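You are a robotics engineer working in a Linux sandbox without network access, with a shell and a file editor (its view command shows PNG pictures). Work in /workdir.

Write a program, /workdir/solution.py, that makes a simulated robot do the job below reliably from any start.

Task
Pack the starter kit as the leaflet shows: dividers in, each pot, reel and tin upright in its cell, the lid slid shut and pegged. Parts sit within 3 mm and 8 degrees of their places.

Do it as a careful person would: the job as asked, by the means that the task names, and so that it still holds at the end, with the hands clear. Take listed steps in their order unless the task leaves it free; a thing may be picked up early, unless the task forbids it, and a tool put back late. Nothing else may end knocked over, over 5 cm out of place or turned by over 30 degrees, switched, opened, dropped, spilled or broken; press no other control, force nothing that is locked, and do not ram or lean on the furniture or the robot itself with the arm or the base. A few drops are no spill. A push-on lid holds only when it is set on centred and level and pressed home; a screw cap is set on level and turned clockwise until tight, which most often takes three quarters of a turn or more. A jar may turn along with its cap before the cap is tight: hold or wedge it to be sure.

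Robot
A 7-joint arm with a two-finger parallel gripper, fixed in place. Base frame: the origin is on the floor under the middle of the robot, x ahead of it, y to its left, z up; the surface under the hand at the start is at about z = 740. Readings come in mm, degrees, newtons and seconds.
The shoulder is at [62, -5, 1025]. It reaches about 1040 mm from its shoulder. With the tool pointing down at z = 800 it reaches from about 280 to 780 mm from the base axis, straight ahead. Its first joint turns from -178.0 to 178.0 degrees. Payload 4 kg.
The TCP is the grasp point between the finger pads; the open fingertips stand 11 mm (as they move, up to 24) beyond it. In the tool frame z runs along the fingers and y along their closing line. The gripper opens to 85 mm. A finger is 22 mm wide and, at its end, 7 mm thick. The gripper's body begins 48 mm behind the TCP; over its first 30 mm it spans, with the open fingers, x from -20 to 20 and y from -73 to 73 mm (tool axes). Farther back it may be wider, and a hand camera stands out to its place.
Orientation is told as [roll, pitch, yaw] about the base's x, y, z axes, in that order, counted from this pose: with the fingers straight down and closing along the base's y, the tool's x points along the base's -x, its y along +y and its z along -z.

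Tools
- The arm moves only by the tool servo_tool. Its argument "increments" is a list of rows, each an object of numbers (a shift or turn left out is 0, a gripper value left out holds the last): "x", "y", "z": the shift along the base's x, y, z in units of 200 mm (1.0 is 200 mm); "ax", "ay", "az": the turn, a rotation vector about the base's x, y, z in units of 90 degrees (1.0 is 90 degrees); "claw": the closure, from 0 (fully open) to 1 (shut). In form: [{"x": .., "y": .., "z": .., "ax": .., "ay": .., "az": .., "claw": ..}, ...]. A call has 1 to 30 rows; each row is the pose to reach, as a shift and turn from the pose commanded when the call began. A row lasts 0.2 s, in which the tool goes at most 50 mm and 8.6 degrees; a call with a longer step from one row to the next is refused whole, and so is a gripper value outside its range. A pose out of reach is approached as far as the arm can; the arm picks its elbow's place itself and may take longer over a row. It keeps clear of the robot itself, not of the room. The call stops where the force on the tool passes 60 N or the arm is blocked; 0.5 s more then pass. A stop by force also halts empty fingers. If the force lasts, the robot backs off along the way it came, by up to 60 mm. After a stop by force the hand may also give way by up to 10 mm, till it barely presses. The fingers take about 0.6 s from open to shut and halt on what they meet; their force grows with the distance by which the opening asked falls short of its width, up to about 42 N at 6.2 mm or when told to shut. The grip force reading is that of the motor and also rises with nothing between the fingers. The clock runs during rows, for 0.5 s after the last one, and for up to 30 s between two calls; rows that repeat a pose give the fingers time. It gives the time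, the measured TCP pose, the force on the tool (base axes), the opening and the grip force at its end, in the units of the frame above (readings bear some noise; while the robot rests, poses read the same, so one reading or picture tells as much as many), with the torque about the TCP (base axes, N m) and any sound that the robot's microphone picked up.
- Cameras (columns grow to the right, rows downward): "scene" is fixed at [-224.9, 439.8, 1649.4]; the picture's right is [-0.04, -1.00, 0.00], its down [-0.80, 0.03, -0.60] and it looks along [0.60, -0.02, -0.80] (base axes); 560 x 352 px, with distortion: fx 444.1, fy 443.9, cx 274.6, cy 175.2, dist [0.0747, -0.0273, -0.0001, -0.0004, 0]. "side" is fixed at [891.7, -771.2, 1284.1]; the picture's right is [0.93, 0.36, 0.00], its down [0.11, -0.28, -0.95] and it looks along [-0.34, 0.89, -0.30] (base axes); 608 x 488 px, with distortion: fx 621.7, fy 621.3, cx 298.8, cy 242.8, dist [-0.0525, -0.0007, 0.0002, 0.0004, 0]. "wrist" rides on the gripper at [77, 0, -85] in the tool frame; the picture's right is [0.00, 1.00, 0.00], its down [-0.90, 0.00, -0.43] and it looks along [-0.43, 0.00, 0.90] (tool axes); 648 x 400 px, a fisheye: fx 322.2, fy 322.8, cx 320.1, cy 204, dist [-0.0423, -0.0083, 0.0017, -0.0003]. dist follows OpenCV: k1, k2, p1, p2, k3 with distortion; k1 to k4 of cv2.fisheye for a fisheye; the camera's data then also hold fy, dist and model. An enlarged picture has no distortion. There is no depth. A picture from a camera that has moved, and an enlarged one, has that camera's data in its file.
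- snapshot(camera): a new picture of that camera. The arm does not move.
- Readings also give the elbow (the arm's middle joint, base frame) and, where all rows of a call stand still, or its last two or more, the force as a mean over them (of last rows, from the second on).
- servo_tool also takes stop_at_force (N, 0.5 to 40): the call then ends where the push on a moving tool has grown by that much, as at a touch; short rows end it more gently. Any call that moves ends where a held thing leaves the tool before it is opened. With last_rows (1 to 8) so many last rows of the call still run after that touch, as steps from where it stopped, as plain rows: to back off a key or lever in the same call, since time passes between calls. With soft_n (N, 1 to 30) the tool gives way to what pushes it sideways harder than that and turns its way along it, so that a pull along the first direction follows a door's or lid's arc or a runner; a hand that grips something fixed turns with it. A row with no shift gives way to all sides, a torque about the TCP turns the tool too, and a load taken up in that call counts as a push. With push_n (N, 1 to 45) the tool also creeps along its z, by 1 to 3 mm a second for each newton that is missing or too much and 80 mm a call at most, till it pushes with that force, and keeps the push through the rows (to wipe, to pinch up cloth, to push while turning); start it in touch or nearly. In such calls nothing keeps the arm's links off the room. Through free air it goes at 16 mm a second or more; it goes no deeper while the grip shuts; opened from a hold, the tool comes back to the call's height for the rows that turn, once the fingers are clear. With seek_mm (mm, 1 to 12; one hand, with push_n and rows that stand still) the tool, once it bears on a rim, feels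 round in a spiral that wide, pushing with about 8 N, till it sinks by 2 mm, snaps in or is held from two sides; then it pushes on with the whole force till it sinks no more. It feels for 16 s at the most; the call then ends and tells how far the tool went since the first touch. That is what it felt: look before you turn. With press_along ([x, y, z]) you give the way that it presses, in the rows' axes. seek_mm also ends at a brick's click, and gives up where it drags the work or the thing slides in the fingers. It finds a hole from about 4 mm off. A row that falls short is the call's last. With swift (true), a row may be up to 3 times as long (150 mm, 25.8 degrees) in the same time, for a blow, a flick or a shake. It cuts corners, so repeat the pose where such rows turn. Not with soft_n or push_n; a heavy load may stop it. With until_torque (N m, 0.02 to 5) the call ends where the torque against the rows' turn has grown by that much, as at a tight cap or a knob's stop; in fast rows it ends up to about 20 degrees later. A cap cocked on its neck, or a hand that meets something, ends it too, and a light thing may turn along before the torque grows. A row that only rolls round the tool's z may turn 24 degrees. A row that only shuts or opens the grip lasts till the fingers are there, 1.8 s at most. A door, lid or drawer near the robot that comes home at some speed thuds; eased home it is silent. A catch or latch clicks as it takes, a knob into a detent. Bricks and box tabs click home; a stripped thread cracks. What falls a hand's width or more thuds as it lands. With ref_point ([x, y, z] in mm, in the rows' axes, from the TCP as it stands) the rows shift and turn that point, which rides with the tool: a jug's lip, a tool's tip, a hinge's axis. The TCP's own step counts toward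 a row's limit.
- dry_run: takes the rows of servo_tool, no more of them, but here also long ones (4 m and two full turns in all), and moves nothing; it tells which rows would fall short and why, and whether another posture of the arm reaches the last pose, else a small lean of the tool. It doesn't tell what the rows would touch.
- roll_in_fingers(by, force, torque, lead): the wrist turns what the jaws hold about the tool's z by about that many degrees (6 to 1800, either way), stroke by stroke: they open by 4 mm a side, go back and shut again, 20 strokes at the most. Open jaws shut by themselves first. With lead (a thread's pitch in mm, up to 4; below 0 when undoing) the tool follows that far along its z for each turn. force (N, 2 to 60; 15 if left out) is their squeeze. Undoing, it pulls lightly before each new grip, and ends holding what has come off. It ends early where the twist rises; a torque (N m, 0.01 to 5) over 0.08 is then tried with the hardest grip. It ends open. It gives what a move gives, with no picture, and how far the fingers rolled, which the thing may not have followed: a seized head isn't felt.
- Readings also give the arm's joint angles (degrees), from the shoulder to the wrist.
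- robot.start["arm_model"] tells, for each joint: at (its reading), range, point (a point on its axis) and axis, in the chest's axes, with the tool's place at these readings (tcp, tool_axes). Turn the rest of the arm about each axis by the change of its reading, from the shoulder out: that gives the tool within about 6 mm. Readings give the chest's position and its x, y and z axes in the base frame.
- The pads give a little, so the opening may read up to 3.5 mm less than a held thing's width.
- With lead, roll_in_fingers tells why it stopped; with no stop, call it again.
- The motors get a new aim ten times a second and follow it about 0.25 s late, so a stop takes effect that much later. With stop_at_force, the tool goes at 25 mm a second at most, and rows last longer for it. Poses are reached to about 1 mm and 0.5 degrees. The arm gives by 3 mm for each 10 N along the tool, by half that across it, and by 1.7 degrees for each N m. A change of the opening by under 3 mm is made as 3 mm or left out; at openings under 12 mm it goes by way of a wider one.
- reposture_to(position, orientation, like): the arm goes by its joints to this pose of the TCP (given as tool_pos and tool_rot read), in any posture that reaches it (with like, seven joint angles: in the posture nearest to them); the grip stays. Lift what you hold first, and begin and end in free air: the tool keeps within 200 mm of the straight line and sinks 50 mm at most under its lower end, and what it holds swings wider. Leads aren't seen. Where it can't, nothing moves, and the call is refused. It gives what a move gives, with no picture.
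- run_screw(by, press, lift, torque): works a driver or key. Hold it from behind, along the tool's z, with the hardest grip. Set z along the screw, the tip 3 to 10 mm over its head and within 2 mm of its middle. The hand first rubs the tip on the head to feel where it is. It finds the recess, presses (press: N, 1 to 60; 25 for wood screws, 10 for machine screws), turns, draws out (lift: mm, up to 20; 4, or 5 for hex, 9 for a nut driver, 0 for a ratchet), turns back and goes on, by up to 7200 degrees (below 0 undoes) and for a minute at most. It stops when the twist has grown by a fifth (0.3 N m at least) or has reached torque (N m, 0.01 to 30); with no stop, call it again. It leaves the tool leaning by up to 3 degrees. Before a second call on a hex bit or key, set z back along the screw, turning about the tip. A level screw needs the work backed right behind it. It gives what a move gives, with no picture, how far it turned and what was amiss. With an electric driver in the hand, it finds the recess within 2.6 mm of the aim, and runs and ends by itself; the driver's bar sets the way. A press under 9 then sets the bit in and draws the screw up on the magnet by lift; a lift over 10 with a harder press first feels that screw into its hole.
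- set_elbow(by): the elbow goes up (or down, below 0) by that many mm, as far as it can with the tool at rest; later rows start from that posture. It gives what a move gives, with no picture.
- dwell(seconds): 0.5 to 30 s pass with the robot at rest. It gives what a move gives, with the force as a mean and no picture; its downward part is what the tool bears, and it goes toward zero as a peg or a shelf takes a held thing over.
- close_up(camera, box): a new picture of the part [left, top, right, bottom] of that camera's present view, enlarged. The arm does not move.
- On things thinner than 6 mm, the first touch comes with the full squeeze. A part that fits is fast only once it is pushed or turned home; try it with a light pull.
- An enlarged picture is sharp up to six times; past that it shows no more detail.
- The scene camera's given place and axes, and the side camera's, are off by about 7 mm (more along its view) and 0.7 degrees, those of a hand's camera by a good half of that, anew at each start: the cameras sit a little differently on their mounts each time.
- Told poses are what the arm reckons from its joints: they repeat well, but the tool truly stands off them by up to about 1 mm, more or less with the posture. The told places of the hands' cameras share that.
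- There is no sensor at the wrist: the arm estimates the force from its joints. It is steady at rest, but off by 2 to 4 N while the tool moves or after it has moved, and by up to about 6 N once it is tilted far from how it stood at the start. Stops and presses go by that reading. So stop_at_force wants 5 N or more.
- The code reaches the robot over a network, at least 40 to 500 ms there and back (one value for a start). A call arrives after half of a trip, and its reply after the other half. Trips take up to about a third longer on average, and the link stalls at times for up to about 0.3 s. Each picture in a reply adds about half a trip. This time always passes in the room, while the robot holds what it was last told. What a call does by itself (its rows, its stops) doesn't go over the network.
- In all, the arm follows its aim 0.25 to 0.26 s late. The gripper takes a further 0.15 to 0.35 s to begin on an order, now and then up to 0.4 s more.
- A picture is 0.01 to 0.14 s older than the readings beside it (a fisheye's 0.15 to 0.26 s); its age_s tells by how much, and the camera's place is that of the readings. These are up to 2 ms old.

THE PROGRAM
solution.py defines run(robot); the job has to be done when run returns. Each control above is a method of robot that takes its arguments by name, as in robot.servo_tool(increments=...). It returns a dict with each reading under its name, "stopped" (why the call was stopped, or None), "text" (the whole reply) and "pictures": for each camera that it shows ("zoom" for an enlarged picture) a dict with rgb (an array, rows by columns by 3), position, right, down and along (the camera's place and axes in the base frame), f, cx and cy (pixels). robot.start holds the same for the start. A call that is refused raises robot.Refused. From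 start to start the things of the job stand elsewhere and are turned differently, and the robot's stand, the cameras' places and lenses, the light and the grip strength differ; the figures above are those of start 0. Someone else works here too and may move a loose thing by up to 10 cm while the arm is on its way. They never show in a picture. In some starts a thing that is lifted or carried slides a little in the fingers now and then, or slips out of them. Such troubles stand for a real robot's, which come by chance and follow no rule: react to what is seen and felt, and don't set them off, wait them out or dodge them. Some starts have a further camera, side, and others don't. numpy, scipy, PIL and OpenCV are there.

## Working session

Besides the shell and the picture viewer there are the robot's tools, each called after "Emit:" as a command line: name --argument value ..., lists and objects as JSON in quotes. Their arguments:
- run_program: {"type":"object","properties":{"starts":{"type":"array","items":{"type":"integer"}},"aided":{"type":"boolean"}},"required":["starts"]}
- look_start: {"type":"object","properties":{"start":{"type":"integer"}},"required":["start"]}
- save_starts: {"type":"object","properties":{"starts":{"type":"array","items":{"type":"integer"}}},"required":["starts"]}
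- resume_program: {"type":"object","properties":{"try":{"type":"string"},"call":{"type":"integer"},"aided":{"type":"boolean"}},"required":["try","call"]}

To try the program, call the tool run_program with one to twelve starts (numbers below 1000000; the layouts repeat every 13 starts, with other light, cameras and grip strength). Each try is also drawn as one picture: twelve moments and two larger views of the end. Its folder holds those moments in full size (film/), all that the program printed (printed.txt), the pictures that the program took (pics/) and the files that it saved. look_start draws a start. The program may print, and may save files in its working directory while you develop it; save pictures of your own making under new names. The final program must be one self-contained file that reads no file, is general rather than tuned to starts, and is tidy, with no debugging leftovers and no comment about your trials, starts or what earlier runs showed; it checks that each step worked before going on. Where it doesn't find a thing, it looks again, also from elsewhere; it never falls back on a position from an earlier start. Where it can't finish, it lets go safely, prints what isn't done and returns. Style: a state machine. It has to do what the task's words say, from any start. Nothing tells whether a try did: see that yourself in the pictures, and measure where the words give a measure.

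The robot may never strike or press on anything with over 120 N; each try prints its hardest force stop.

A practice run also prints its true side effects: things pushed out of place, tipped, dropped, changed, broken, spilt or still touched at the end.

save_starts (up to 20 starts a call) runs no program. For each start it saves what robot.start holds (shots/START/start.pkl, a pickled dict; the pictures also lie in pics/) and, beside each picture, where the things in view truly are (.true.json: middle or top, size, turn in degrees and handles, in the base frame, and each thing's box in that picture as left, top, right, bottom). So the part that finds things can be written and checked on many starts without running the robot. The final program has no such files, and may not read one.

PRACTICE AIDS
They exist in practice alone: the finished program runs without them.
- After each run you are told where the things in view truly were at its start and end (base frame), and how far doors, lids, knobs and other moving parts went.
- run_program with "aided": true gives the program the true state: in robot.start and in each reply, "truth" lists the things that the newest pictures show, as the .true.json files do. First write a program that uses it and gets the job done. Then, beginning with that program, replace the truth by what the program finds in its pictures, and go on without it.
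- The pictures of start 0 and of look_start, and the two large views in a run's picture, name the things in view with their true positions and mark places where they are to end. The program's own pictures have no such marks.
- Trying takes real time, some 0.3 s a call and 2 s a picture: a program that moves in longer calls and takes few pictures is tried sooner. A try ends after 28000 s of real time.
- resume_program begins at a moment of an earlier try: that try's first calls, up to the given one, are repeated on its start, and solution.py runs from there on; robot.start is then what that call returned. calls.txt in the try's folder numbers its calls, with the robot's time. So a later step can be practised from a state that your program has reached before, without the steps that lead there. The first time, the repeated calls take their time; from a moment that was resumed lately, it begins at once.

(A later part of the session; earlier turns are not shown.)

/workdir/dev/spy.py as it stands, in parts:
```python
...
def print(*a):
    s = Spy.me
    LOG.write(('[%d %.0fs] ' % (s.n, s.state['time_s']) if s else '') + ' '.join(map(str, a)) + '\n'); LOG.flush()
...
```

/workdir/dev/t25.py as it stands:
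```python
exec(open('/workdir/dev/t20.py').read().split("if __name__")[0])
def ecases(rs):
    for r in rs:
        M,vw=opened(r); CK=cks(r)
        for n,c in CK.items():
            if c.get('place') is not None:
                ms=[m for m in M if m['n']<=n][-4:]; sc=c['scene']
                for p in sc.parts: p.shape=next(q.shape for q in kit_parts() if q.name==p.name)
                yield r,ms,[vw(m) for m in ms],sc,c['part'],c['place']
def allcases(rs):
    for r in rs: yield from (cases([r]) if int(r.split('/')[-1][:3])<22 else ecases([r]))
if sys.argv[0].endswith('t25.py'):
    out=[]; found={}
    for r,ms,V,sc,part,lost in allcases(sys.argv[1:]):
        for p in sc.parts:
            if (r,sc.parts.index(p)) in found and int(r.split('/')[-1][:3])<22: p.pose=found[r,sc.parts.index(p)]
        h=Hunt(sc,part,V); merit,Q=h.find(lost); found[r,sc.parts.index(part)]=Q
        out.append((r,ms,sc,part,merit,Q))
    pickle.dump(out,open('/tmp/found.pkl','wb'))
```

```bash
cd /workdir && cat src/g_hunt.py; cat dev/t32.py; ls -la --time-style=full-iso runs/034_start3{08,12,14}/log.txt; free -g; nproc
```

```text
# ---------------------------------------------------------------- finding a part that has fallen

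QUARTER_TURNS = Rotation.create_group("O")


def turned_about(shape, pose, rotation):
    """The pose, turned about the part's centre by a rotation in the base frame."""
    return Pose(pose(shape.centre), rotation @ pose.R) @ Pose(-shape.centre)


def turned_over(shape, pose):
    return turned_about(shape, pose, turn(180 * pose.R[:, 0]))


def lowest(shape, pose):
    """The height of the part's lowest point."""
    return min(body.placed(pose).lowest() for body in shape.bulk)


def level_play(shape, pose, shift, twist):
    """The play of a part that stays on its level support; None if it is aslant."""
    upward = np.abs(pose.R[2]) > 0.998
    if upward.any():
        return np.r_[shift * ~upward, twist * upward * (not upward[2] or not isinstance(shape, Round))]


def roughness(views, skin, solids):
    """How much more speckled than the whole picture the views are on these patches of a surface."""
    values = [2.0]
    for view in views:
        points = skin[:, :3]
        points = points[((unit(view.camera.p - points) * unit(skin[:, 3:])).sum(1) > 0.5) & view.sees(points, solids)]
        grey = np.log(view.image.mean(2) + 20)
        detail = cv2.blur(np.abs(cv2.GaussianBlur(grey, (0, 0), 0.8) - cv2.GaussianBlur(grey, (0, 0), 2)), (3, 3))
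        values += list(detail[tuple(view.project(points).round().astype(int).T[::-1])] / np.median(detail))
    return float(np.mean(values))


class Hunt:
    """Finds a part that may lie any way: first by its coloured silhouette in several views, then by its edges."""

    def __init__(self, scene, part, views):
        self.scene, self.views, self.home = scene, views, part.home
        self.shape = shape = part.shape
        self.skin = np.vstack([body.skin() for body in shape.solids or shape.bulk]) - [*shape.centre, 0, 0, 0]
        spread = (self.skin[:, :3] ** 2).max(0)
        self.turns = np.degrees(1 / np.sqrt(spread.sum() - spread))  # about each axis: what moves its ends by 1 mm
        others = [other for other in scene.parts if other is not part and other.pose is not None]
        known = [body.placed(other.pose) for other in others for body in other.shape.solids or other.shape.bulk]
        self.solids = scene.walls() + known
        if scene.leaflet is not None:
            known += [body.placed(scene.leaflet) for body in LEAFLET]
        self.gains = [self.gain(view, part, known) for view in views]

    def gain(self, view, part, known):
        """A picture of how much each pixel speaks for the part being there, or against it."""
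        scene, colour = self.scene, self.shape.colour
        box, walls = view.cover([Box.OUTSIDE.placed(scene.box)], 5), view.cover(scene.walls())
        on_table = (1 - box) * (1 - view.cover(scene.things([part]), 5))
        gain, likely = view.mask(colour.replace("white", "grey")), 0.45 * view.mask("other")
        if colour == "brown":
            likely, floor, grey = 0.8 * view.mask("dark"), view.cover([Box.OUTSIDE.placed(scene.box)]) > walls, view.image.mean(2)
            if floor.any():
                gain = gain * (1 - floor * ramp(grey / np.percentile(grey[floor], 75), 0.65, 0.9))
        gain = np.maximum.reduce([gain, likely * on_table, 0.3 * walls]) - 0.4
        gain = np.where(view.cover(known, 2), gain.clip(-0.1, 0), gain)
        gain *= (1 - view.cover(view.fingers, 3)) * scene.table.shows_in(view)
        return cv2.GaussianBlur(np.pad(gain[2:-2, 2:-2], 2), (0, 0), 1.5)

    def lookups(self, points):
        for view, gain in zip(self.views, self.gains):
            index = np.rint(view.project(points)).clip(0, len(gain) - 1).astype(int)
            yield view, gain[index[..., 1], index[..., 0]]

    def seeds(self, middle, span, step):
        """The points round the middle that have the part's colour in the views that see them."""
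        steps = np.arange(-span / 2, span / 2, step)
        points = np.stack(np.meshgrid(middle[0] + steps, middle[1] + steps, TABLE + np.arange(2, 105, step)), -1)
        points = points.reshape(-1, 3)
        points = points[self.scene.table.inside[self.scene.table.cells(points)]]
        gains = np.array([gain for _, gain in self.lookups(points)])
        return points[((gains > 0.1).sum(0) >= 2) & (gains.sum(0) > 0.2 * (gains != 0).sum(0))]

    def scores(self, centres, axes):
        """For each guess: the coloured area within its silhouettes less the rest, and their whole area."""
        points = self.skin[:, :3] @ axes.swapaxes(1, 2) + centres[:, None]
        score = area = 0
        for view, gain in self.lookups(points):
            towards = (unit(view.camera.p - centres)[:, None] @ axes)[:, 0]
            shown = np.maximum(towards @ self.skin[:, 3:].T, 0) / len(self.views)
            score, area = score + (shown * gain).sum(1), area + shown.sum(1)
        return score - 20 * np.maximum(TABLE - 1 - points[..., 2].min(1), 0), area

    def guesses(self, middle, span, step):
        """Likely poses round the middle. What one round has explained doesn't count in the next."""
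        gains, poses = self.gains, []
        for _ in range(3):
            found = self.climb(self.seeds(middle, span, step))
            bodies = [body.placed(pose) for pose in found[:1] for body in self.shape.solids or self.shape.bulk]
            self.gains = [np.where(view.cover(bodies, 2), gain.clip(max=-0.1), gain)
                          for view, gain in zip(self.views, self.gains)]
            poses += found
        self.gains = gains
        return poses

    def climb(self, seeds, count=4000):
        """Tries many poses at the seeds and improves the best of them. Returns those that differ."""
        if not len(seeds):
            return []
        random = np.random.default_rng(0)
        centres = seeds[random.integers(len(seeds), size=count)]
        axes = (Rotation.from_rotvec(np.outer(random.uniform(0, 2 * np.pi, count), Z))
                * Rotation.from_rotvec(random.normal(size=(count, 3)) * 0.4 * random.random((count, 1)))
                * QUARTER_TURNS[random.integers(len(QUARTER_TURNS), size=count)]).as_matrix()
        scores, _ = self.scores(centres, axes)
        for kept, size in zip(np.geomspace(150, 24, 28).astype(int), np.geomspace(12, 0.6, 28)):
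            best = np.argsort(-scores)[:kept]
            steps = random.normal(size=(kept, 12, 6)) * size * (random.random((kept, 12, 6)) < 0.5)
            steps[:, 0] = 0
            centres = (centres[best, None] + steps[..., :3] @ axes[best].swapaxes(1, 2)).reshape(-1, 3)
            twists = Rotation.from_rotvec(steps[..., 3:].reshape(-1, 3) * self.turns, degrees=True)
            axes = np.repeat(axes[best], 12, 0) @ twists.as_matrix()
            scores, _ = self.scores(centres, axes)
            best = scores.reshape(kept, 12).argmax(1) + 12 * np.arange(kept)
            centres, axes, scores = centres[best], axes[best], scores[best]
        poses = []
        for index in np.argsort(-scores):
            pose = Pose(centres[index], axes[index]) @ Pose(-self.shape.centre)
            if all(self.apart(pose, other) > 3 for other in poses):
                poses.append(pose)
        return poses[:3]

    def apart(self, a, b):
        """How far the part's surface at one pose lies from the part at the other, at most."""
        points = b.inv()(a(self.skin[:, :3] + self.shape.centre))
        return np.abs(np.min([body.distance(points) for body in self.shape.solids or self.shape.bulk], 0)).max()

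    def squared(self, pose):
        """Poses like this one in which the part stands or lies level."""
        shape = self.shape
        if isinstance(shape, Divider):
            downs = [Y * np.copysign(1, -pose.R[2, 1]), Z * np.copysign(1, -pose.R[2, 2])]
            return [turned_about(shape, pose, swing(pose.R @ down, -Z)) for down in downs]
        if isinstance(shape, Lid):
            return [turned_about(shape, pose, swing(pose.R[:, 2], Z))]
        turns = [np.eye(3)] + [turn(yaw * Z) @ turn(90 * Y) for yaw in range(0, 180, 20)]
        poses = [Pose(pose(shape.centre), axes) @ Pose(-shape.centre) for axes in turns]
        return poses + [turned_over(shape, pose) for pose in (poses if isinstance(shape, Peg) else poses[:1])]

    def in_box(self):
        """The ways in which the part may sit in the box."""
        if isinstance(self.shape, Lid):
            return [self.scene.box @ level((x, 0, Box.LEDGE)) for x in range(0, 220, 12)]
        if not isinstance(self.shape, Pot):
            return [self.scene.box @ self.home]
        cells = [self.scene.box @ pot.home for pot in self.scene.pots if not pot.packed]
        return [cell @ level(Pot.centre, yaw) @ Pose(R=turn(tip * Y)) @ Pose(-Pot.centre)
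                for cell in cells for yaw, tip in ((0, 0), (0, 90), (90, 90), (0, 180))]

    def fitted(self, pose, play, bonus=0.0):
        """The pose fitted to the edges, after its merit: the share of its edges plus that of its colour."""
        shape = self.shape.over_wood() if isinstance(self.shape, Divider) else self.shape
        if np.count_nonzero(play) < 5:
            pose = search(shape, pose, self.views, play, self.solids)
        pose, share = fit(shape, pose, self.views, play, 1.5 if np.count_nonzero(play) < 5 else 3, self.solids)
        score, area = self.scores(pose(shape.centre)[None], pose.R[None])
        surface = pose(self.skin[::4, :3] + shape.centre)
        seen = sum(view.sees(surface, self.solids).mean() for view in self.views)
        self.dbg = share, float(score[0] / area[0]), seen  #D
        return (share + float(score[0] / area[0]) + bonus) * min(1, seen), pose

    def resting(self, pose):
        """Fits a level pose; near the table or the floor of the box it is taken to rest there."""
        gap = lowest(self.shape, pose) - self.scene.ground(pose(self.shape.centre))
        play = level_play(self.shape, pose, 6, 6 * self.turns.clip(0, 2))
        if -9 < gap < 9:
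            return self.fitted(pose.raised(-gap), play, 0.12)
        return self.fitted(pose, np.r_[6, 6, 6, play[3:]], 0.06)

    def likeness(self, pose):
        """How well the marks that tell the part's sides apart agree with this pose."""
        shape = self.shape
        if isinstance(shape, Lid):
            return amount(self.views, "brass", pose(Lid.RING + 5.5 * RIM_POINTS))
        if isinstance(shape, Divider):
            heights = np.array([19, 22, 25]) if shape.notches else np.array([3, 6, 9])
            marks = np.array([(x + beside, side, z, 0, side, np.sign(z - 14) / 2) for x in shape.notches or [0]
                              for beside in np.arange(-3, 3.1, 0.5) for z in heights for side in (-2, 2)])
        elif shape.is_tin:
            marks = np.array([[*radius * out + shape.height * Z, *Z] for out in RIM_POINTS for radius in (3, 6, 9, 12)])
        else:
            marks = np.array([[*shape.radius * out + z * Z, *out] for out in RIM_POINTS for z in (33, 35)])
        speckle = roughness(self.views, np.c_[pose(marks[:, :3]), marks[:, 3:] @ pose.R.T], self.solids)
        return speckle if isinstance(shape, Divider) or shape.is_tin else -speckle

    def oriented(self, pose):
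        """Of the two poses with this outline, the one that the part is in."""
        shape = self.shape
        standing = abs(pose.R[2, 2]) > 0.8
        if isinstance(shape, Peg) or isinstance(shape, Pot) and standing and not (shape.is_reel or shape.is_tin):
            return pose
        twin = pose @ (ENDS[1] if isinstance(shape, Lid) else Pose(shape.bulk[0].height * Z, turn(180 * X)))
        if isinstance(shape, Divider) and standing or isinstance(shape, Pot) and shape.is_reel:
            return max(pose, twin, key=lambda pose: pose.R[2, 2])
        print('likeness %.2f %.2f' % (self.likeness(pose), self.likeness(twin)))  #D
        return max(pose, twin, key=self.likeness)

    def find(self, middle, span=400.0, step=4.0):
        """The best fit round the middle, as (merit, pose)."""
        found = [self.fitted(guess, 4 * np.r_[1, 1, 1, self.turns]) for guess in self.guesses(middle, span, step)]
        poses = [pose for _, best in sorted(found, key=lambda entry: -entry[0])[:2] for pose in self.squared(best)]
        found += [self.resting(pose) for pose in poses + self.in_box()]
        merit, pose = max(found, key=lambda entry: entry[0])
        return merit, self.oriented(pose)
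import os; os.environ['OMP_NUM_THREADS']='1'; os.environ['OPENBLAS_NUM_THREADS']='1'
exec(open('/workdir/dev/t25.py').read().split("if sys.argv")[0])
import multiprocessing as mp
cv2.setNumThreads(0)
def one(a):
    r,ks=a; out=[]; found={}
    for k,(r,ms,V,sc,part,lost) in enumerate(allcases([r])):
        if ks and k not in ks: continue
        old=int(r.split('/')[-1][:3])<22
        for p in sc.parts:
            if old and (r,sc.parts.index(p)) in found: p.pose=found[r,sc.parts.index(p)]
        t0=time.time(); h=Hunt(sc,part,V); merit,Q=h.find(lost); found[r,sc.parts.index(part)]=Q
        c=Q(part.shape.centre) if not isinstance(part.shape,(Lid,Peg)) else Q(Z*(12 if isinstance(part.shape,Lid) else 16))
        nm={'peg':'locking','lid':'sliding'}.get(part.name,part.name.split()[0])
        ts=[t for t in ms[-1]['truth'] if nm in t['name']]; t=min(ts,key=lambda t:np.linalg.norm(c-t['centre']))
        out.append('%s:%d %-6s m %.2f %s tilt %3.0f true %3d %s %.0fs'%(r[5:],k,part.name[:6],merit,'box' if sc.in_box(c) else '   ',angle_between(Q.R[:,2],Z),t['tilt'],(c-t['centre']).round(0),time.time()-t0))
    return out
jobs=[]
for a in sys.argv[1:]:
    r,_,ks=a.partition(':')
    for d in sorted(_g.glob('runs/'+r)): jobs+=[(d,[int(k)]) for k in ks.split(',')] if ks else [(d,None)]
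with mp.Pool(os.cpu_count()) as p:
    for o in p.map(one,jobs,1): print('\n'.join(o))
-rw-r--r-- 1 agent agent 10121 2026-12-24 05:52:24.874901728 +0000 runs/034_start308/log.txt
-rw-r--r-- 1 agent agent 10323 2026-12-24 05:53:03.430899997 +0000 runs/034_start312/log.txt
-rw-r--r-- 1 agent agent 10318 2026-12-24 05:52:40.638901020 +0000 runs/034_start314/log.txt
               total        used        free      shared  buff/cache   available
Mem:               3           0           3           0           0           3
Swap:              0           0           0
2
```

```bash
cd /workdir && cat src/d_view.py
```

```text
# ---------------------------------------------------------------- pictures

TABLE = 740.0
CAMERA = Pose((77, 0, -85), turn(-25.5 * Y) @ turn(90 * Z))


def overshoot(beyond):
    """Distance to a body (below 0 inside it), from the distances beyond its faces."""
    return np.linalg.norm(np.maximum(beyond, 0), axis=-1) + np.minimum(beyond.max(-1), 0)


class Solid:
    """A cuboid between two corners of a frame."""

    def __init__(self, low, high, pose=Pose()):
        self.low, self.high, self.pose = np.array(low, float), np.array(high, float), pose
        self.height = self.high[2] - self.low[2]

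    def placed(self, pose):
        return Solid(self.low, self.high, pose @ self.pose)

    def hides(self, eye, points, slack=0.3):
        """For each point: does the cuboid lie between it and the eye?"""
        into = self.pose.inv()
        eye, rays = into(eye), into(points) - into(eye)
        rays = np.where(np.abs(rays) < 1e-9, 1e-9, rays)
        a, b = (self.low + slack - eye) / rays, (self.high - slack - eye) / rays
        enter, leave = np.minimum(a, b).max(-1), np.maximum(a, b).min(-1)
        return (enter < leave) & (enter < 1) & (leave > 0)

    def distance(self, points):
        local = self.pose.inv()(points)
        return overshoot(np.maximum(self.low - local, local - self.high))

    def points(self, spacing=25.0):
        spans = [np.linspace(low, high, 2 + int((high - low) / spacing)) for low, high in zip(self.low, self.high)]
        return self.pose(list(itertools.product(*spans)))

    def lowest(self):
        return self.points()[:, 2].min()

    def skin(self):
        """Patches of the surface: rows of a point and a normal as long as the patch is large."""
        size, rows = self.high - self.low, []
        counts = np.ceil(size / 10).astype(int)
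        for axis, side in itertools.product(range(3), (0, 1)):
            spans = [[side] if k == axis else (np.arange(counts[k]) + 0.5) / counts[k] for k in range(3)]
            points = self.low + size * np.array(list(itertools.product(*spans)))
            normal = np.eye(3)[axis] * (2 * side - 1) * size.prod() / size[axis] / len(points)
            rows += [[*point, *normal] for point in points]
        return np.array(rows)


class Column:
    """A cylinder that stands on the origin of a frame."""

    def __init__(self, radius, height, pose=Pose()):
        self.radius, self.height, self.pose = radius, height, pose

    def placed(self, pose):
        return Column(self.radius, self.height, pose @ self.pose)

    def distance(self, points):
        local = self.pose.inv()(points)
        return overshoot(np.stack([np.hypot(local[..., 0], local[..., 1]) - self.radius,
                                   np.abs(local[..., 2] - self.height / 2) - self.height / 2], -1))

    def points(self, spacing=25.0):
        angles = np.linspace(0, 360, max(8, int(7 * self.radius / spacing)), endpoint=False)
        return self.pose([self.radius * direction(angle) + z * Z for angle in angles for z in (0, self.height)])

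    def lowest(self):
        up = self.pose.R[2]
        return self.pose.p[2] + min(0, self.height * up[2]) - self.radius * np.hypot(*up[:2])

    def hides(self, eye, points):
        """For each point: does the cylinder lie between it and the eye, as far as the nearest 100 mm show?"""
        way = points + np.multiply.outer(np.arange(4, 100, 6.0), unit(eye - points))
        return (self.distance(way) < -0.5).any(0)

    def skin(self):
        radius, height = self.radius, self.height
        rows = [[*self.pose(radius * out + share * height * Z), *out * np.pi * radius * height / 24]
                for out in RIM_POINTS for share in (0.12, 0.37, 0.63, 0.88)]
        rows += [[*self.pose(share * radius * out + end * height * Z), *Z * (2 * end - 1) * np.pi * radius ** 2 / 24]
                 for out in RIM_POINTS for share in (0.5, 0.87) for end in (0, 1)]
        return np.array(rows)


def finger_solids(opening):
    tip, half = tip_length(opening), opening / 2
    parts = [((-12.5, half - 1.5, tip - 39), (12.5, half + 9, tip + 1.5)),
             ((-9, half, tip - 39), (9, half + 15, tip - 3)),
             ((-10, half / 2 - 2, tip - 60), (10, half + 24, tip - 38)),
             ((-18, 0, -70), (18, max(half + 30, 60), tip - 58))]
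    return [Solid(low, high, level((0, 0, 0), yaw)) for low, high in parts for yaw in (0, 180)]


# Colours as the logarithms of red / green and blue / green, counted from grey.
GREY = np.array([0.2, 0.18])
HUES = {"table": (-0.2, -0.18), "wood": (0.3, -0.43), "brass": (0.14, -0.7), "red": (1.0, 0.0),
        "yellow": (0.22, -1.05), "green": (-0.58, -0.66), "purple": (0.3, 0.65), "pink": (0.8, 0.34),
        "blue": (-0.45, 0.65)}


def ramp(value, low, high):
    return np.clip((value - low) / (high - low), 0, 1)


def colour_masks(image):
    """For each named colour a picture of how much each pixel has it, from 0 to 1."""
    logs = np.log(cv2.GaussianBlur(image, (0, 0), 0.8) + 6 * np.exp([GREY[0], 0, GREY[1]], dtype=np.float32))
    chroma = (logs[..., ::2] - logs[..., 1:2] - GREY).astype(np.float32)
    masks = {}
    for name, hue in HUES.items():
        size = np.hypot(*hue)
        along, across = chroma @ hue / size, np.abs(chroma @ (hue[1], -hue[0])) / size
        low, spread = (0.25 if name == "table" else 0.45), (0.25 if name == "blue" else 0.07)
        masks[name] = (ramp(along / size, low, low + 0.2) * ramp(along / size, 2.1, 1.7)
                       * ramp(across - spread * along, 0.12, 0.06))
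    light = logs[..., 1] - np.median(logs[..., 1][masks["table"] >= masks["table"].max() - 0.1])
    tint = np.linalg.norm(chroma, axis=2)
    around = cv2.medianBlur((40 * light + 128).clip(0, 255).astype(np.uint8), 15) / 40 - 3.2
    masks["table"] *= ramp(light, -1.5, -1.2)
    masks["other"] = 1 - masks["table"]
    masks["grey"] = ramp(tint, 0.24, 0.16) * ramp(light, -1.7, -1.3) * (1 - masks["table"])
    masks["white"] = ramp(tint, 0.16, 0.09) * ramp(light, -0.8, -0.4)
    masks["dark"] = ramp(light, -0.5, -0.8) * (1 - masks["table"])
    red, blue = chroma[..., 0], chroma[..., 1]
    brown = (ramp(blue + 0.55 * red, -0.2, 0.05) * ramp(blue + 0.1 * red, 0.1, 0.04) * ramp(red, 0.06, 0.13)
             * ramp(red, 0.75, 0.6) * ramp(light, 0.1, -0.2)).astype(np.float32)
    brown -= cv2.morphologyEx(cv2.blur(brown, (9, 9)), cv2.MORPH_OPEN, np.ones((75, 75)))
    masks["brown"] = ramp(brown, 0.15, 0.4)
    masks["line"] = ramp(around - light, 0.08, 0.3) * ramp(around, -1.0, -0.6)
    return {name: mask.astype(np.float32) for name, mask in masks.items()}


class View:
    """An enlarged picture of the hand camera. Its colours are scaled so that the table is grey."""

    def __init__(self, picture, hand, opening):
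        left, _, right = np.linalg.svd(np.c_[picture["right"], picture["down"], picture["along"]])
        self.told = self.camera = Pose(picture["position"], left @ right)
        self.focal, self.centre = picture["f"], np.array([picture["cx"], picture["cy"]])
        self.image = picture["rgb"].astype(np.float32)
        self.masks = None
        self.fingers = [solid.placed(hand) for solid in finger_solids(opening)]

    def table_colour(self):
        pixels = self.image.reshape(-1, 3)[::7]
        green = pixels[(pixels[:, 1] > 1.08 * pixels[:, 0]) & (pixels[:, 1] > 0.95 * pixels[:, 2])
                       & (pixels[:, 1] > 60) & (pixels[:, 1] < 250)]
        return green / green[:, 1:2]

    def balance(self, table_colour):
        self.image /= table_colour.astype(np.float32)

    def mask(self, colour):
        self.masks = self.masks or colour_masks(self.image)
        return self.masks[colour]

    def correct(self, mount):
        self.camera = self.told.nudged(mount)

    def project(self, points, camera=None):
        local = (camera or self.camera).inv()(points)
        return self.centre + self.focal * local[..., :2] / np.maximum(local[..., 2:], 1e-3)

    def rays(self, pixels):
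        flat = (np.asarray(pixels, float) - self.centre) / self.focal
        return unit(np.concatenate([flat, np.ones_like(flat[..., :1])], -1) @ self.camera.R.T)

    def sees(self, points, solids=(), border=3):
        pixels = self.project(points)
        seen = ((pixels > border) & (pixels < np.array(self.image.shape[1::-1]) - 1 - border)).all(-1)
        for solid in [*self.fingers, *solids]:
            seen[seen] = ~solid.hides(self.camera.p, points[seen])
        return seen

    def cover(self, bodies, margin=0):
        """A picture that is 1 where these bodies show, and margin pixels round them."""
        mask = np.zeros(self.image.shape[:2], np.float32)
        for body in bodies:
            corners = self.project(body.points()).clip(-5000, 5000).round().astype(np.int32)
            cv2.fillConvexPoly(mask, cv2.convexHull(corners), 1)
        return cv2.dilate(mask, np.ones((2 * margin + 1,) * 2))

    def sample(self, pixels):
        grid = np.clip(pixels, -1e4, 1e4).astype(np.float32)
        return cv2.remap(self.image, grid, None, cv2.INTER_LINEAR, borderMode=cv2.BORDER_REPLICATE)


# What changes from the inner side of an edge to its outer side, as weights of red, green and blue.
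ANY = (0.0, 0.0, 0.0)
DARKER = (-0.33, -0.33, -0.33)
LIGHTER = (0.33, 0.33, 0.33)
GREENER = (-1.0, 1.0, 0.0)
BLUER = (-0.7, 0.0, 0.7)


def edge(a, b, outward, change, spacing=4.0):
    """Sample points of a straight edge: rows of place, direction, outward direction and change."""
    a, b = np.array(a, float), np.array(b, float)
    count = max(3, int(np.linalg.norm(b - a) / spacing))
    places = a + np.outer((np.arange(count) + 0.5) / count, b - a)
    return np.c_[places, np.tile([*unit(b - a), *outward, *change], (count, 1))]


def ring(centre, radius, change, count=36):
    out = np.array([direction(angle) for angle in np.arange(count) * 360 / count])
    return np.c_[centre + radius * out, np.cross(Z, out), out, np.tile(change, (count, 1))]


class Sighting:
    """The contrast across the visible edges of a shape in one view, around where they are expected."""

    def __init__(self, view, shape, pose, reach, solids=()):
        rows = shape.edges(pose.inv()(view.camera.p))
        solids = [*solids, *(solid.placed(pose) for solid in shape.solids)]
        rows = rows[view.sees(pose(rows[:, :3]), solids)]
        self.view, self.places, self.rows = view, rows[:, :3], rows
        if not len(rows):
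            return
        self.pixels = view.project(pose(self.places))
        along = unit(view.project(pose(self.places + 0.1 * rows[:, 3:6])) - self.pixels)
        outward = view.project(pose(self.places + 0.1 * rows[:, 6:9])) - self.pixels
        self.normals = along[:, ::-1] * [-1, 1]
        self.normals *= np.where((self.normals * outward).sum(1) < 0, -1, 1)[:, None]
        self.scale = view.focal / np.median(view.camera.inv()(pose(self.places))[:, 2])
        blur = float(np.clip(0.18 * self.scale, 0.8, 2.0))
        self.offsets = np.arange(-1, 1.001, 1 / np.ceil(2 * (reach * self.scale + 3 * blur)))
        self.offsets *= len(self.offsets) // 2 / 2
        across = self.pixels[:, None] + self.offsets[:, None] * self.normals[:, None]
        colours = np.mean([view.sample(across + k * blur * along[:, None]) for k in range(-2, 3)], 0)
        slope = gaussian_filter1d(colours, 2 * blur, axis=1, order=1, mode="nearest") * 7 * blur
        slope /= gaussian_filter1d(colours.mean(2), 10 * blur, axis=1, mode="nearest")[..., None] + 15
        grey = slope.mean(2, keepdims=True)
        plain = np.linalg.norm(0.3 * grey + (slope - grey), axis=2)
        change = rows[:, None, 9:]
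        self.contrast = np.where(change.any(2), (slope * change).sum(2), plain)

    def shifts(self, pose, camera=None):
        """How far the samples move across their edges, in pixels, with the shape at this pose."""
        return ((self.view.project(pose(self.places), camera) - self.pixels) * self.normals).sum(1)

    def match(self, spread):
        """Per sample: the best edge's offset in pixels, and a weight from 0 (none found) to 1."""
        c = self.contrast
        peaks = np.where((c[:, 1:-1] > c[:, :-2]) & (c[:, 1:-1] >= c[:, 2:]), c[:, 1:-1], 0).clip(0)
        near = np.exp(-0.5 * (self.offsets[1:-1] / (spread * self.scale + 0.5)) ** 2)
        best = (peaks * near).argmax(1) + 1
        index = np.arange(len(c))
        before, top, after = (c[index, best + k] for k in (-1, 0, 1))
        fine = 0.25 * (before - after) / np.minimum(before - 2 * top + after, -1e-9)
        weight = np.clip((peaks[index, best - 1] - 0.025) / 0.075, 0, 1)
        return self.offsets[best] + fine.clip(-0.5, 0.5), weight


MOUNT_PLAY = np.array([2.0, 2.0, 2.0, 0.25, 0.25, 0.25])


def flat(shift, twist=0.0):
    """The play of a thing that stays on its support: along its three axes, then about them."""
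    return np.array([shift, shift, 0, 0, 0, twist], float)


def search(shape, pose, views, play, solids=()):
    """The pose within the play at which the shape's edges meet the most contrast."""
    free = np.flatnonzero(play)
    count = (41, 31, 21, 11, 7, 5)[len(free) - 1]
    grid = np.array(list(itertools.product(np.linspace(-1, 1, count), repeat=len(free))))
    score = -0.01 * (grid ** 2).sum(1)
    for view in views:
        s = Sighting(view, shape, pose, 1.5 * play[:3].max() + 1.5 * play[3:].max(), solids)
        if len(s.places) > 3:
            slopes = np.array([s.shifts(pose.nudged(0.01 * play * np.eye(6)[axis])) for axis in free]) / 0.01
            blur = 1 + 2 * int(2 * np.abs(slopes).max(0).mean() / count)
            contrast = maximum_filter(s.contrast.clip(0, 0.1) + 0.1 * s.contrast.clip(0, 0.5), (1, blur))
            index = np.rint(2 * (grid @ slopes - s.offsets[0])).astype(int).clip(0, len(s.offsets) - 1)
            score += contrast[np.arange(len(contrast)), index].sum(1)
    six = np.zeros(6)
    six[free] = grid[score.argmax()] * play[free]
    return pose.nudged(six)


def fit(shape, start, views, play, reach=1.5, solids=(), mount=None):
    """Moves the shape within its play till its edges lie on those in the views.

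    Returns the pose and the share of its edges that were found. A mount that is given is fitted too.
    """
    play = np.r_[play, MOUNT_PLAY * (mount is not None)]
    free = np.flatnonzero(play)
    stiffness = 1 / play[free] ** 2
    state = np.r_[np.zeros(6), np.zeros(6) if mount is None else mount]
    for spread in [reach / 2 ** k for k in range(6) if reach / 2 ** k > 0.6] + [0.6, 0.4]:
        for view in views if mount is not None else ():
            view.correct(state[6:])
        sightings = [Sighting(view, shape, start.nudged(state), 2 * spread, solids) for view in views]
        sightings = [s for s in sightings if len(s.places) > 3]
        if not sightings:
            return start, 0.0
        offsets, weights = np.hstack([s.match(spread) for s in sightings])
        scales = np.concatenate([np.full(len(s.places), s.scale) for s in sightings])

        def misses(x):
            """In mm, across the edges."""
            shifts = [s.shifts(start.nudged(x), None if mount is None else s.view.told.nudged(x[6:]))
                      for s in sightings]
            return (np.concatenate(shifts) - offsets) / scales

        if len(free):
            miss, step = misses(state), np.zeros(len(free))
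            slopes = np.array([misses(state + 0.01 * np.eye(12)[axis]) - miss for axis in free]).T / 0.01
            for width in spread * np.array([2, 1, 0.7, 0.5, 0.35, 0.35]):
                weighted = slopes.T * weights / (1 + ((miss + slopes @ step) / width) ** 2) ** 2
                step = -np.linalg.solve(weighted @ slopes + np.diag(stiffness),
                                        weighted @ miss + stiffness * state[free])
            state[free] += step
    if mount is not None:
        mount[:] = state[6:]
    found = weights * (np.abs(misses(state)) < 0.3 + 0.7 / scales)
    return start.nudged(state), float(found.sum() / max(len(found), 24))


def locate(shape, pose, views, play, solids=()):
    return fit(shape, search(shape, pose, views, play, solids), views, play, solids=solids)
```

```bash
cd /workdir && cat dev/spy.py; cat dev/t25.py; cat dev/t30.py; cat dev/load.py; cat dev/t29.py; ls runs/034_start310/pics | head -3; python -c "
from PIL import Image;import glob
print({Image.open(f).size for f in glob.glob('/workdir/runs/034_start310/pics/*.png')[:40]})"; du -sh runs; df -h /workdir | tail -1
```

```text
import pickle, time, traceback, builtins
np.set_printoptions(suppress=True, precision=1, linewidth=220)
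LOG = open('log.txt', 'w')
class Spy:
    me = None; verbose = False
    def __init__(s, robot):
        s.r = robot; s.start = robot.start; s.Refused = robot.Refused; s.truth = robot.start.get('truth', []); s.last = robot.start
        s.known = s.truth; s.pics = []; s.tag = ''; s.n = 0; Spy.me = s; s.state = robot.start
    def __getattr__(s, n):
        def f(**k):
            r = getattr(s.r, n)(**k); s.truth = r.get('truth', s.truth); s.truth = s.truth + [t for t in s.known if t['name'] not in [u['name'] for u in s.truth]]; s.known = s.truth; s.last = r; s.n += 1
            if 'tool_pos' in r: s.state = r
            if Spy.verbose and n == 'servo_tool': print('TEXT', [{a: round(b, 3) for a, b in row.items()} for row in k['increments']][-2:], r['text'][:700]) if s.n in (4, 5, 7) else None
            if r.get('stopped'): print('  stop:', r['stopped'][:110])
            for cam, p in r.get('pictures', {}).items():
                s.pics.append(dict(n=s.n, tag=s.tag, cam=cam, pic={a: b for a, b in p.items() if a != 'rgb'}, truth=s.truth,
                                   **{a: s.state[a] for a in ('tool_pos', 'tool_rot', 'width', 'time_s')}))
                pickle.dump(s.pics, open('pics.pkl', 'wb'))
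            return r
        return f
def print(*a):
    s = Spy.me
    LOG.write(('[%d %.0fs] ' % (s.n, s.state['time_s']) if s else '') + ' '.join(map(str, a)) + '\n'); LOG.flush()
def true(name): return [t for t in Spy.me.truth if name in t['name']]
exec(open('/workdir/dev/t20.py').read().split("if __name__")[0])
def ecases(rs):
    for r in rs:
        M,vw=opened(r); CK=cks(r)
        for n,c in CK.items():
            if c.get('place') is not None:
                ms=[m for m in M if m['n']<=n][-4:]; sc=c['scene']
                for p in sc.parts: p.shape=next(q.shape for q in kit_parts() if q.name==p.name)
                yield r,ms,[vw(m) for m in ms],sc,c['part'],c['place']
def allcases(rs):
    for r in rs: yield from (cases([r]) if int(r.split('/')[-1][:3])<22 else ecases([r]))
if sys.argv[0].endswith('t25.py'):
    out=[]; found={}
    for r,ms,V,sc,part,lost in allcases(sys.argv[1:]):
        for p in sc.parts:
            if (r,sc.parts.index(p)) in found and int(r.split('/')[-1][:3])<22: p.pose=found[r,sc.parts.index(p)]
        h=Hunt(sc,part,V); merit,Q=h.find(lost); found[r,sc.parts.index(part)]=Q
        out.append((r,ms,sc,part,merit,Q))
    pickle.dump(out,open('/tmp/found.pkl','wb'))
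exec(open('/workdir/dev/t25.py').read().split("if sys.argv")[0])
ims=[]
for a in sys.argv[1:]:
    r,k=a.split(':'); r,ms,V,sc,part,place=list(ecases(['runs/'+r]))[int(k)]
    h=Hunt(sc,part,V)
    for v,g in zip(V,h.gains):
        ims.append(cv2.resize(np.clip((g+0.4)*255,0,255).astype(np.uint8)[...,None].repeat(3,2),(324,324)))
    for v in V: ims.append(cv2.resize(np.clip(255*(v.raw[:,:,::-1]/255.*1.15)**0.85,0,255).astype(np.uint8),(324,324)))
sheet(ims,4)
import pickle,glob,cv2,numpy as np
np.set_printoptions(suppress=True,precision=2,linewidth=200)
def load(run):
    M=pickle.load(open(f'{run}/pics.pkl','rb'))
    fs=[f for f in sorted(glob.glob(f'{run}/pics/*.png'),key=lambda f:int(f.split('/')[-1].split('_')[0])) if not f.split('/')[-1].startswith('000')]
    assert len(fs)>=len(M),(len(fs),len(M))
    for m,f in zip(M,fs): m['file']=f
    return M
def rgb(m): return cv2.imread(m['file'])[:,:,::-1].copy()
exec(open('/workdir/dev/lib.py').read())
import sys
r=sys.argv[1]; M,vw=opened(r); ims=[]
ms=[m for m in M if m['n']<=int(sys.argv[2][:-1])][-4:] if sys.argv[2].endswith('e') else [[m for m in M if m['n']<=int(n)][-1] for n in sys.argv[2:]]
for m in ms:
    im=np.clip(255*(vw(m).raw[:,:,::-1]/255.*1.15)**0.85,0,255).astype(np.uint8).copy(); cv2.putText(im,str(m['n']),(5,25),0,.8,(255,255,0),2); ims.append(im)
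sheet(ims,2 if len(ims)<=4 else 3,1 if len(ims)<=2 else .7 if len(ims)<=4 else .6)
000_scene.json
000_scene.png
000_side.json
{(560, 352), (648, 648)}
7.8G	runs
/dev/vda        252G  9.4G   72G  12% /
```

```bash
cd /workdir && python dev/t30.py 034_start310:0 034_start311:1 034_start313:1
```

```text
(no output)
```

View /workdir/v/m.png

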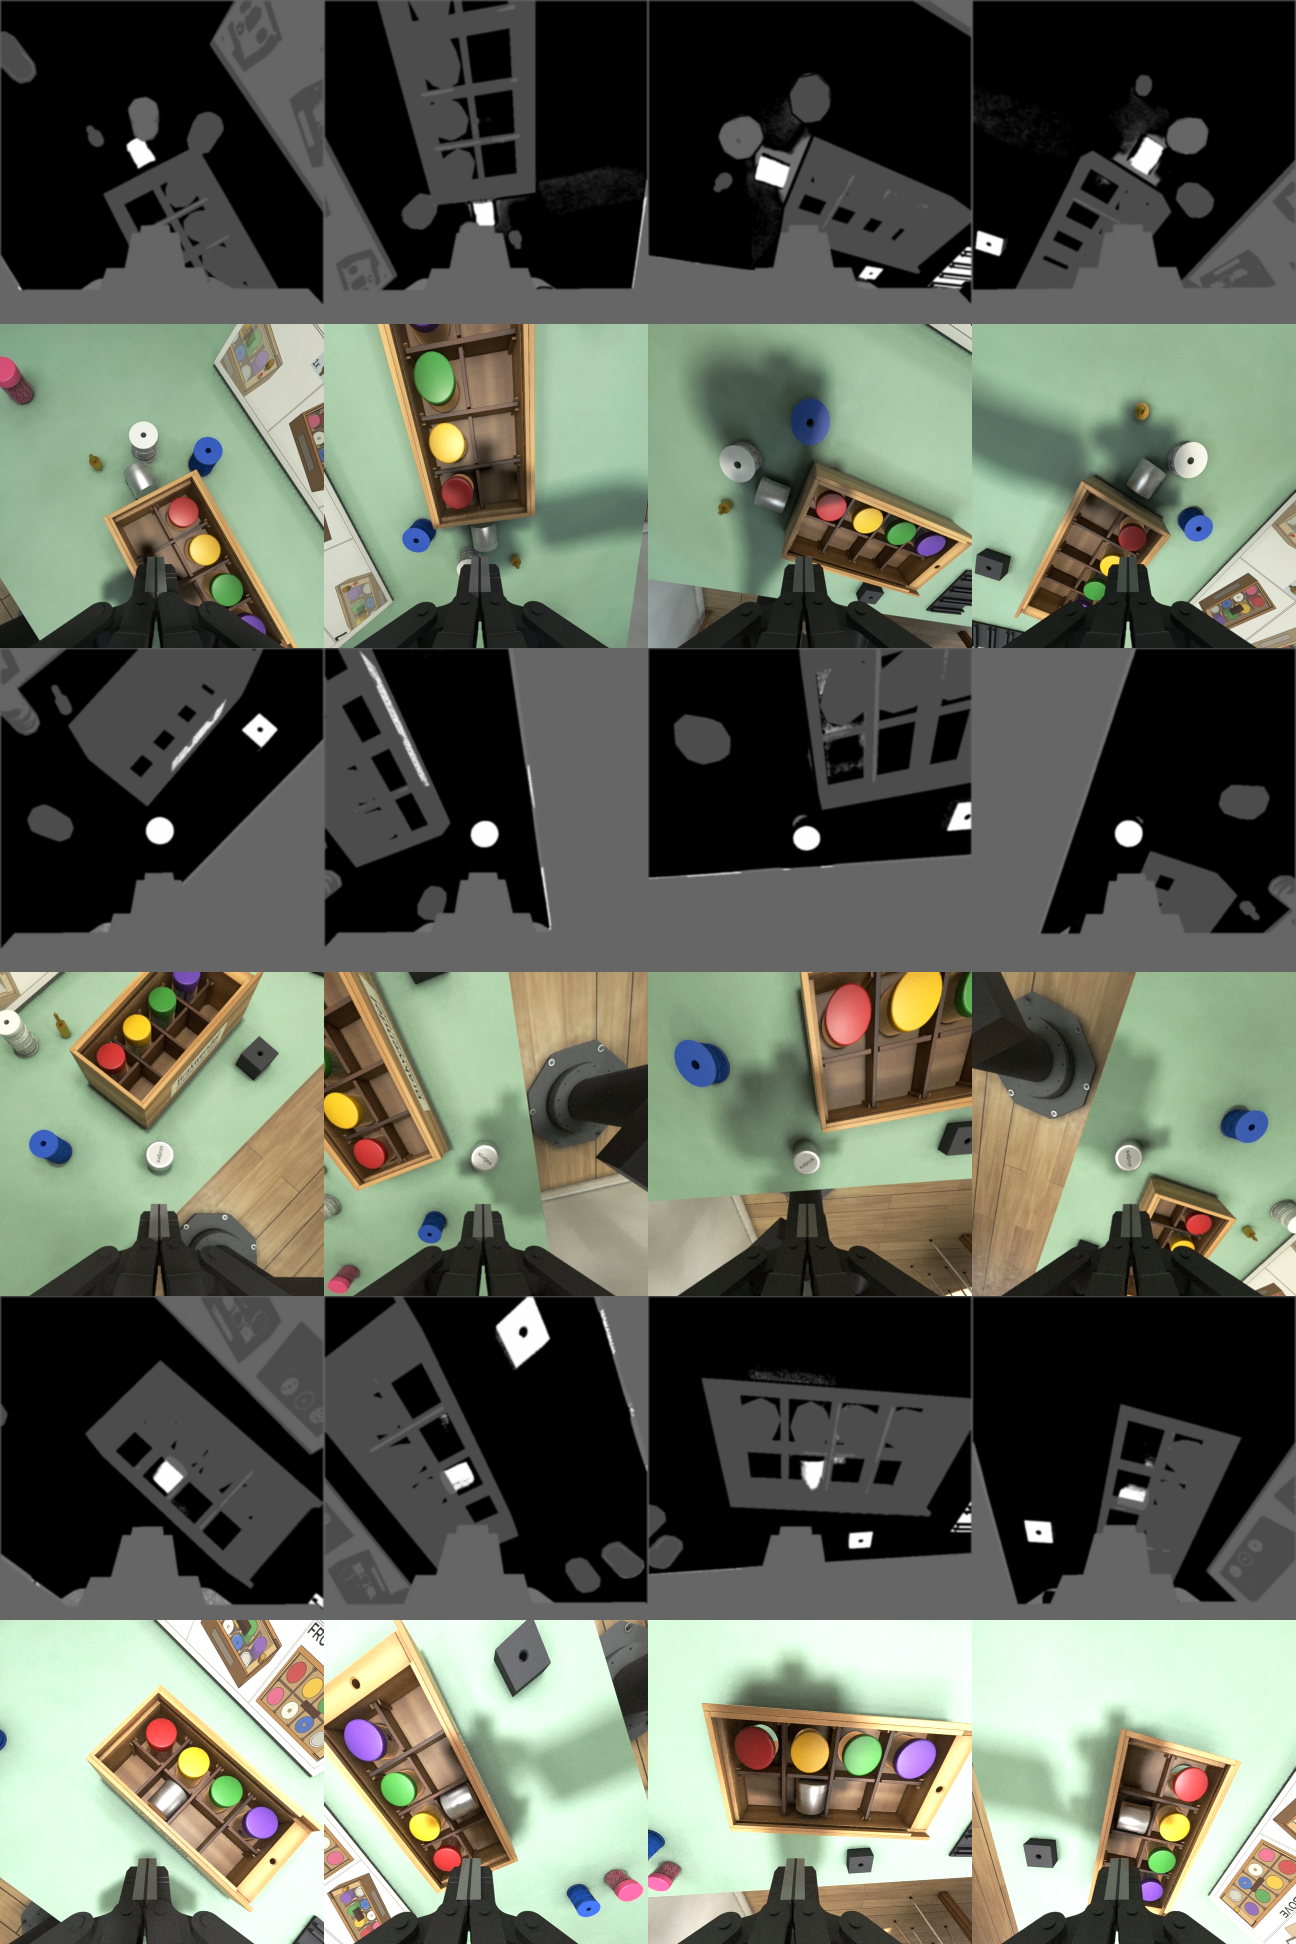

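```bash
cd /workdir && grep -n "take clasp\| met \|likeness" runs/034_start313/log.txt | cut -c1-120 | head -20; sed -n '/^\[320 /,/^\[327 /p' runs/034_start311/log.txt | cut -c1-230 | head -30; python dev/t29.py runs/034_start309 422e
```

```text
184:[224 459s] take clasp tin 37.5 [ 0.4  0.3 -0.2]
205:[256 544s] likeness 2.00 2.00
207:[265 580s] likeness 2.00 2.00
209:[276 622s] likeness 2.00 2.00
218:[283 646s] take clasp tin 0.0 [-0.3  0.2  0.1]
242:[311 727s] likeness 2.00 2.00
244:[321 782s] likeness 2.00 2.00
246:[332 828s] likeness 2.00 2.00
268:[359 910s] likeness 2.00 2.00
270:[370 958s] likeness 2.00 2.00
279:[377 985s] take clasp tin 0.0 [-0.   0.1 -0.1]
295:[402 1051s] likeness 2.00 2.00
297:[413 1091s] likeness 2.00 2.00
301:[423 1127s] likeness 2.00 2.00
303:[433 1175s] likeness 2.00 2.00
310:[436 1196s] take clasp tin 0.0 [ 2.8  0.2 -9.3]
326:[462 1268s] likeness 2.00 2.00
333:[465 1298s] take clasp tin 0.0 [ 2.6 -0.4 -9.1]
349:[492 1385s] likeness 2.00 2.00
351:[501 1431s] likeness 2.00 2.00
[320 808s] likeness 2.00 2.00
[320 808s] examined [530.4 137.8 760. ] merit 0.96 at [531.  136.8 761.8] tilt 86  | err [ 171.  -161.2    2.8] true tilt 0
[320 808s] == choose clasp tin
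[320 808s] == make_room clasp tin
[320 808s] == choose clasp tin
[320 808s] == lift clasp tin
[320 808s] lift 10.1 lean 41 38.0 54.0 [17.6  0.  29.9] [-0.8, 0.0, -0.6]
[323 832s] take clasp tin 0.0 [-2.1 -1.7 -6. ]
[324 835s] Trouble: the fingers did not close on the clasp tin.
[324 835s] == recover clasp tin
[325 838s] == survey clasp tin
[326 840s] reach reach, approached as far as the arm can: row 2 (row 2: joint 6 at its end (1 is at the shoulder); short by 8.0 mm and 0.0 degrees)
[326 840s] Trouble: stopped on the way: out of reach.
[326 840s] == recover clasp tin
[327 841s] reach each, approached as far as the arm can: row 2 (row 2: joint 6 at its end (1 is at the shoulder); short by 11.0 mm and 0.0 degrees)
```

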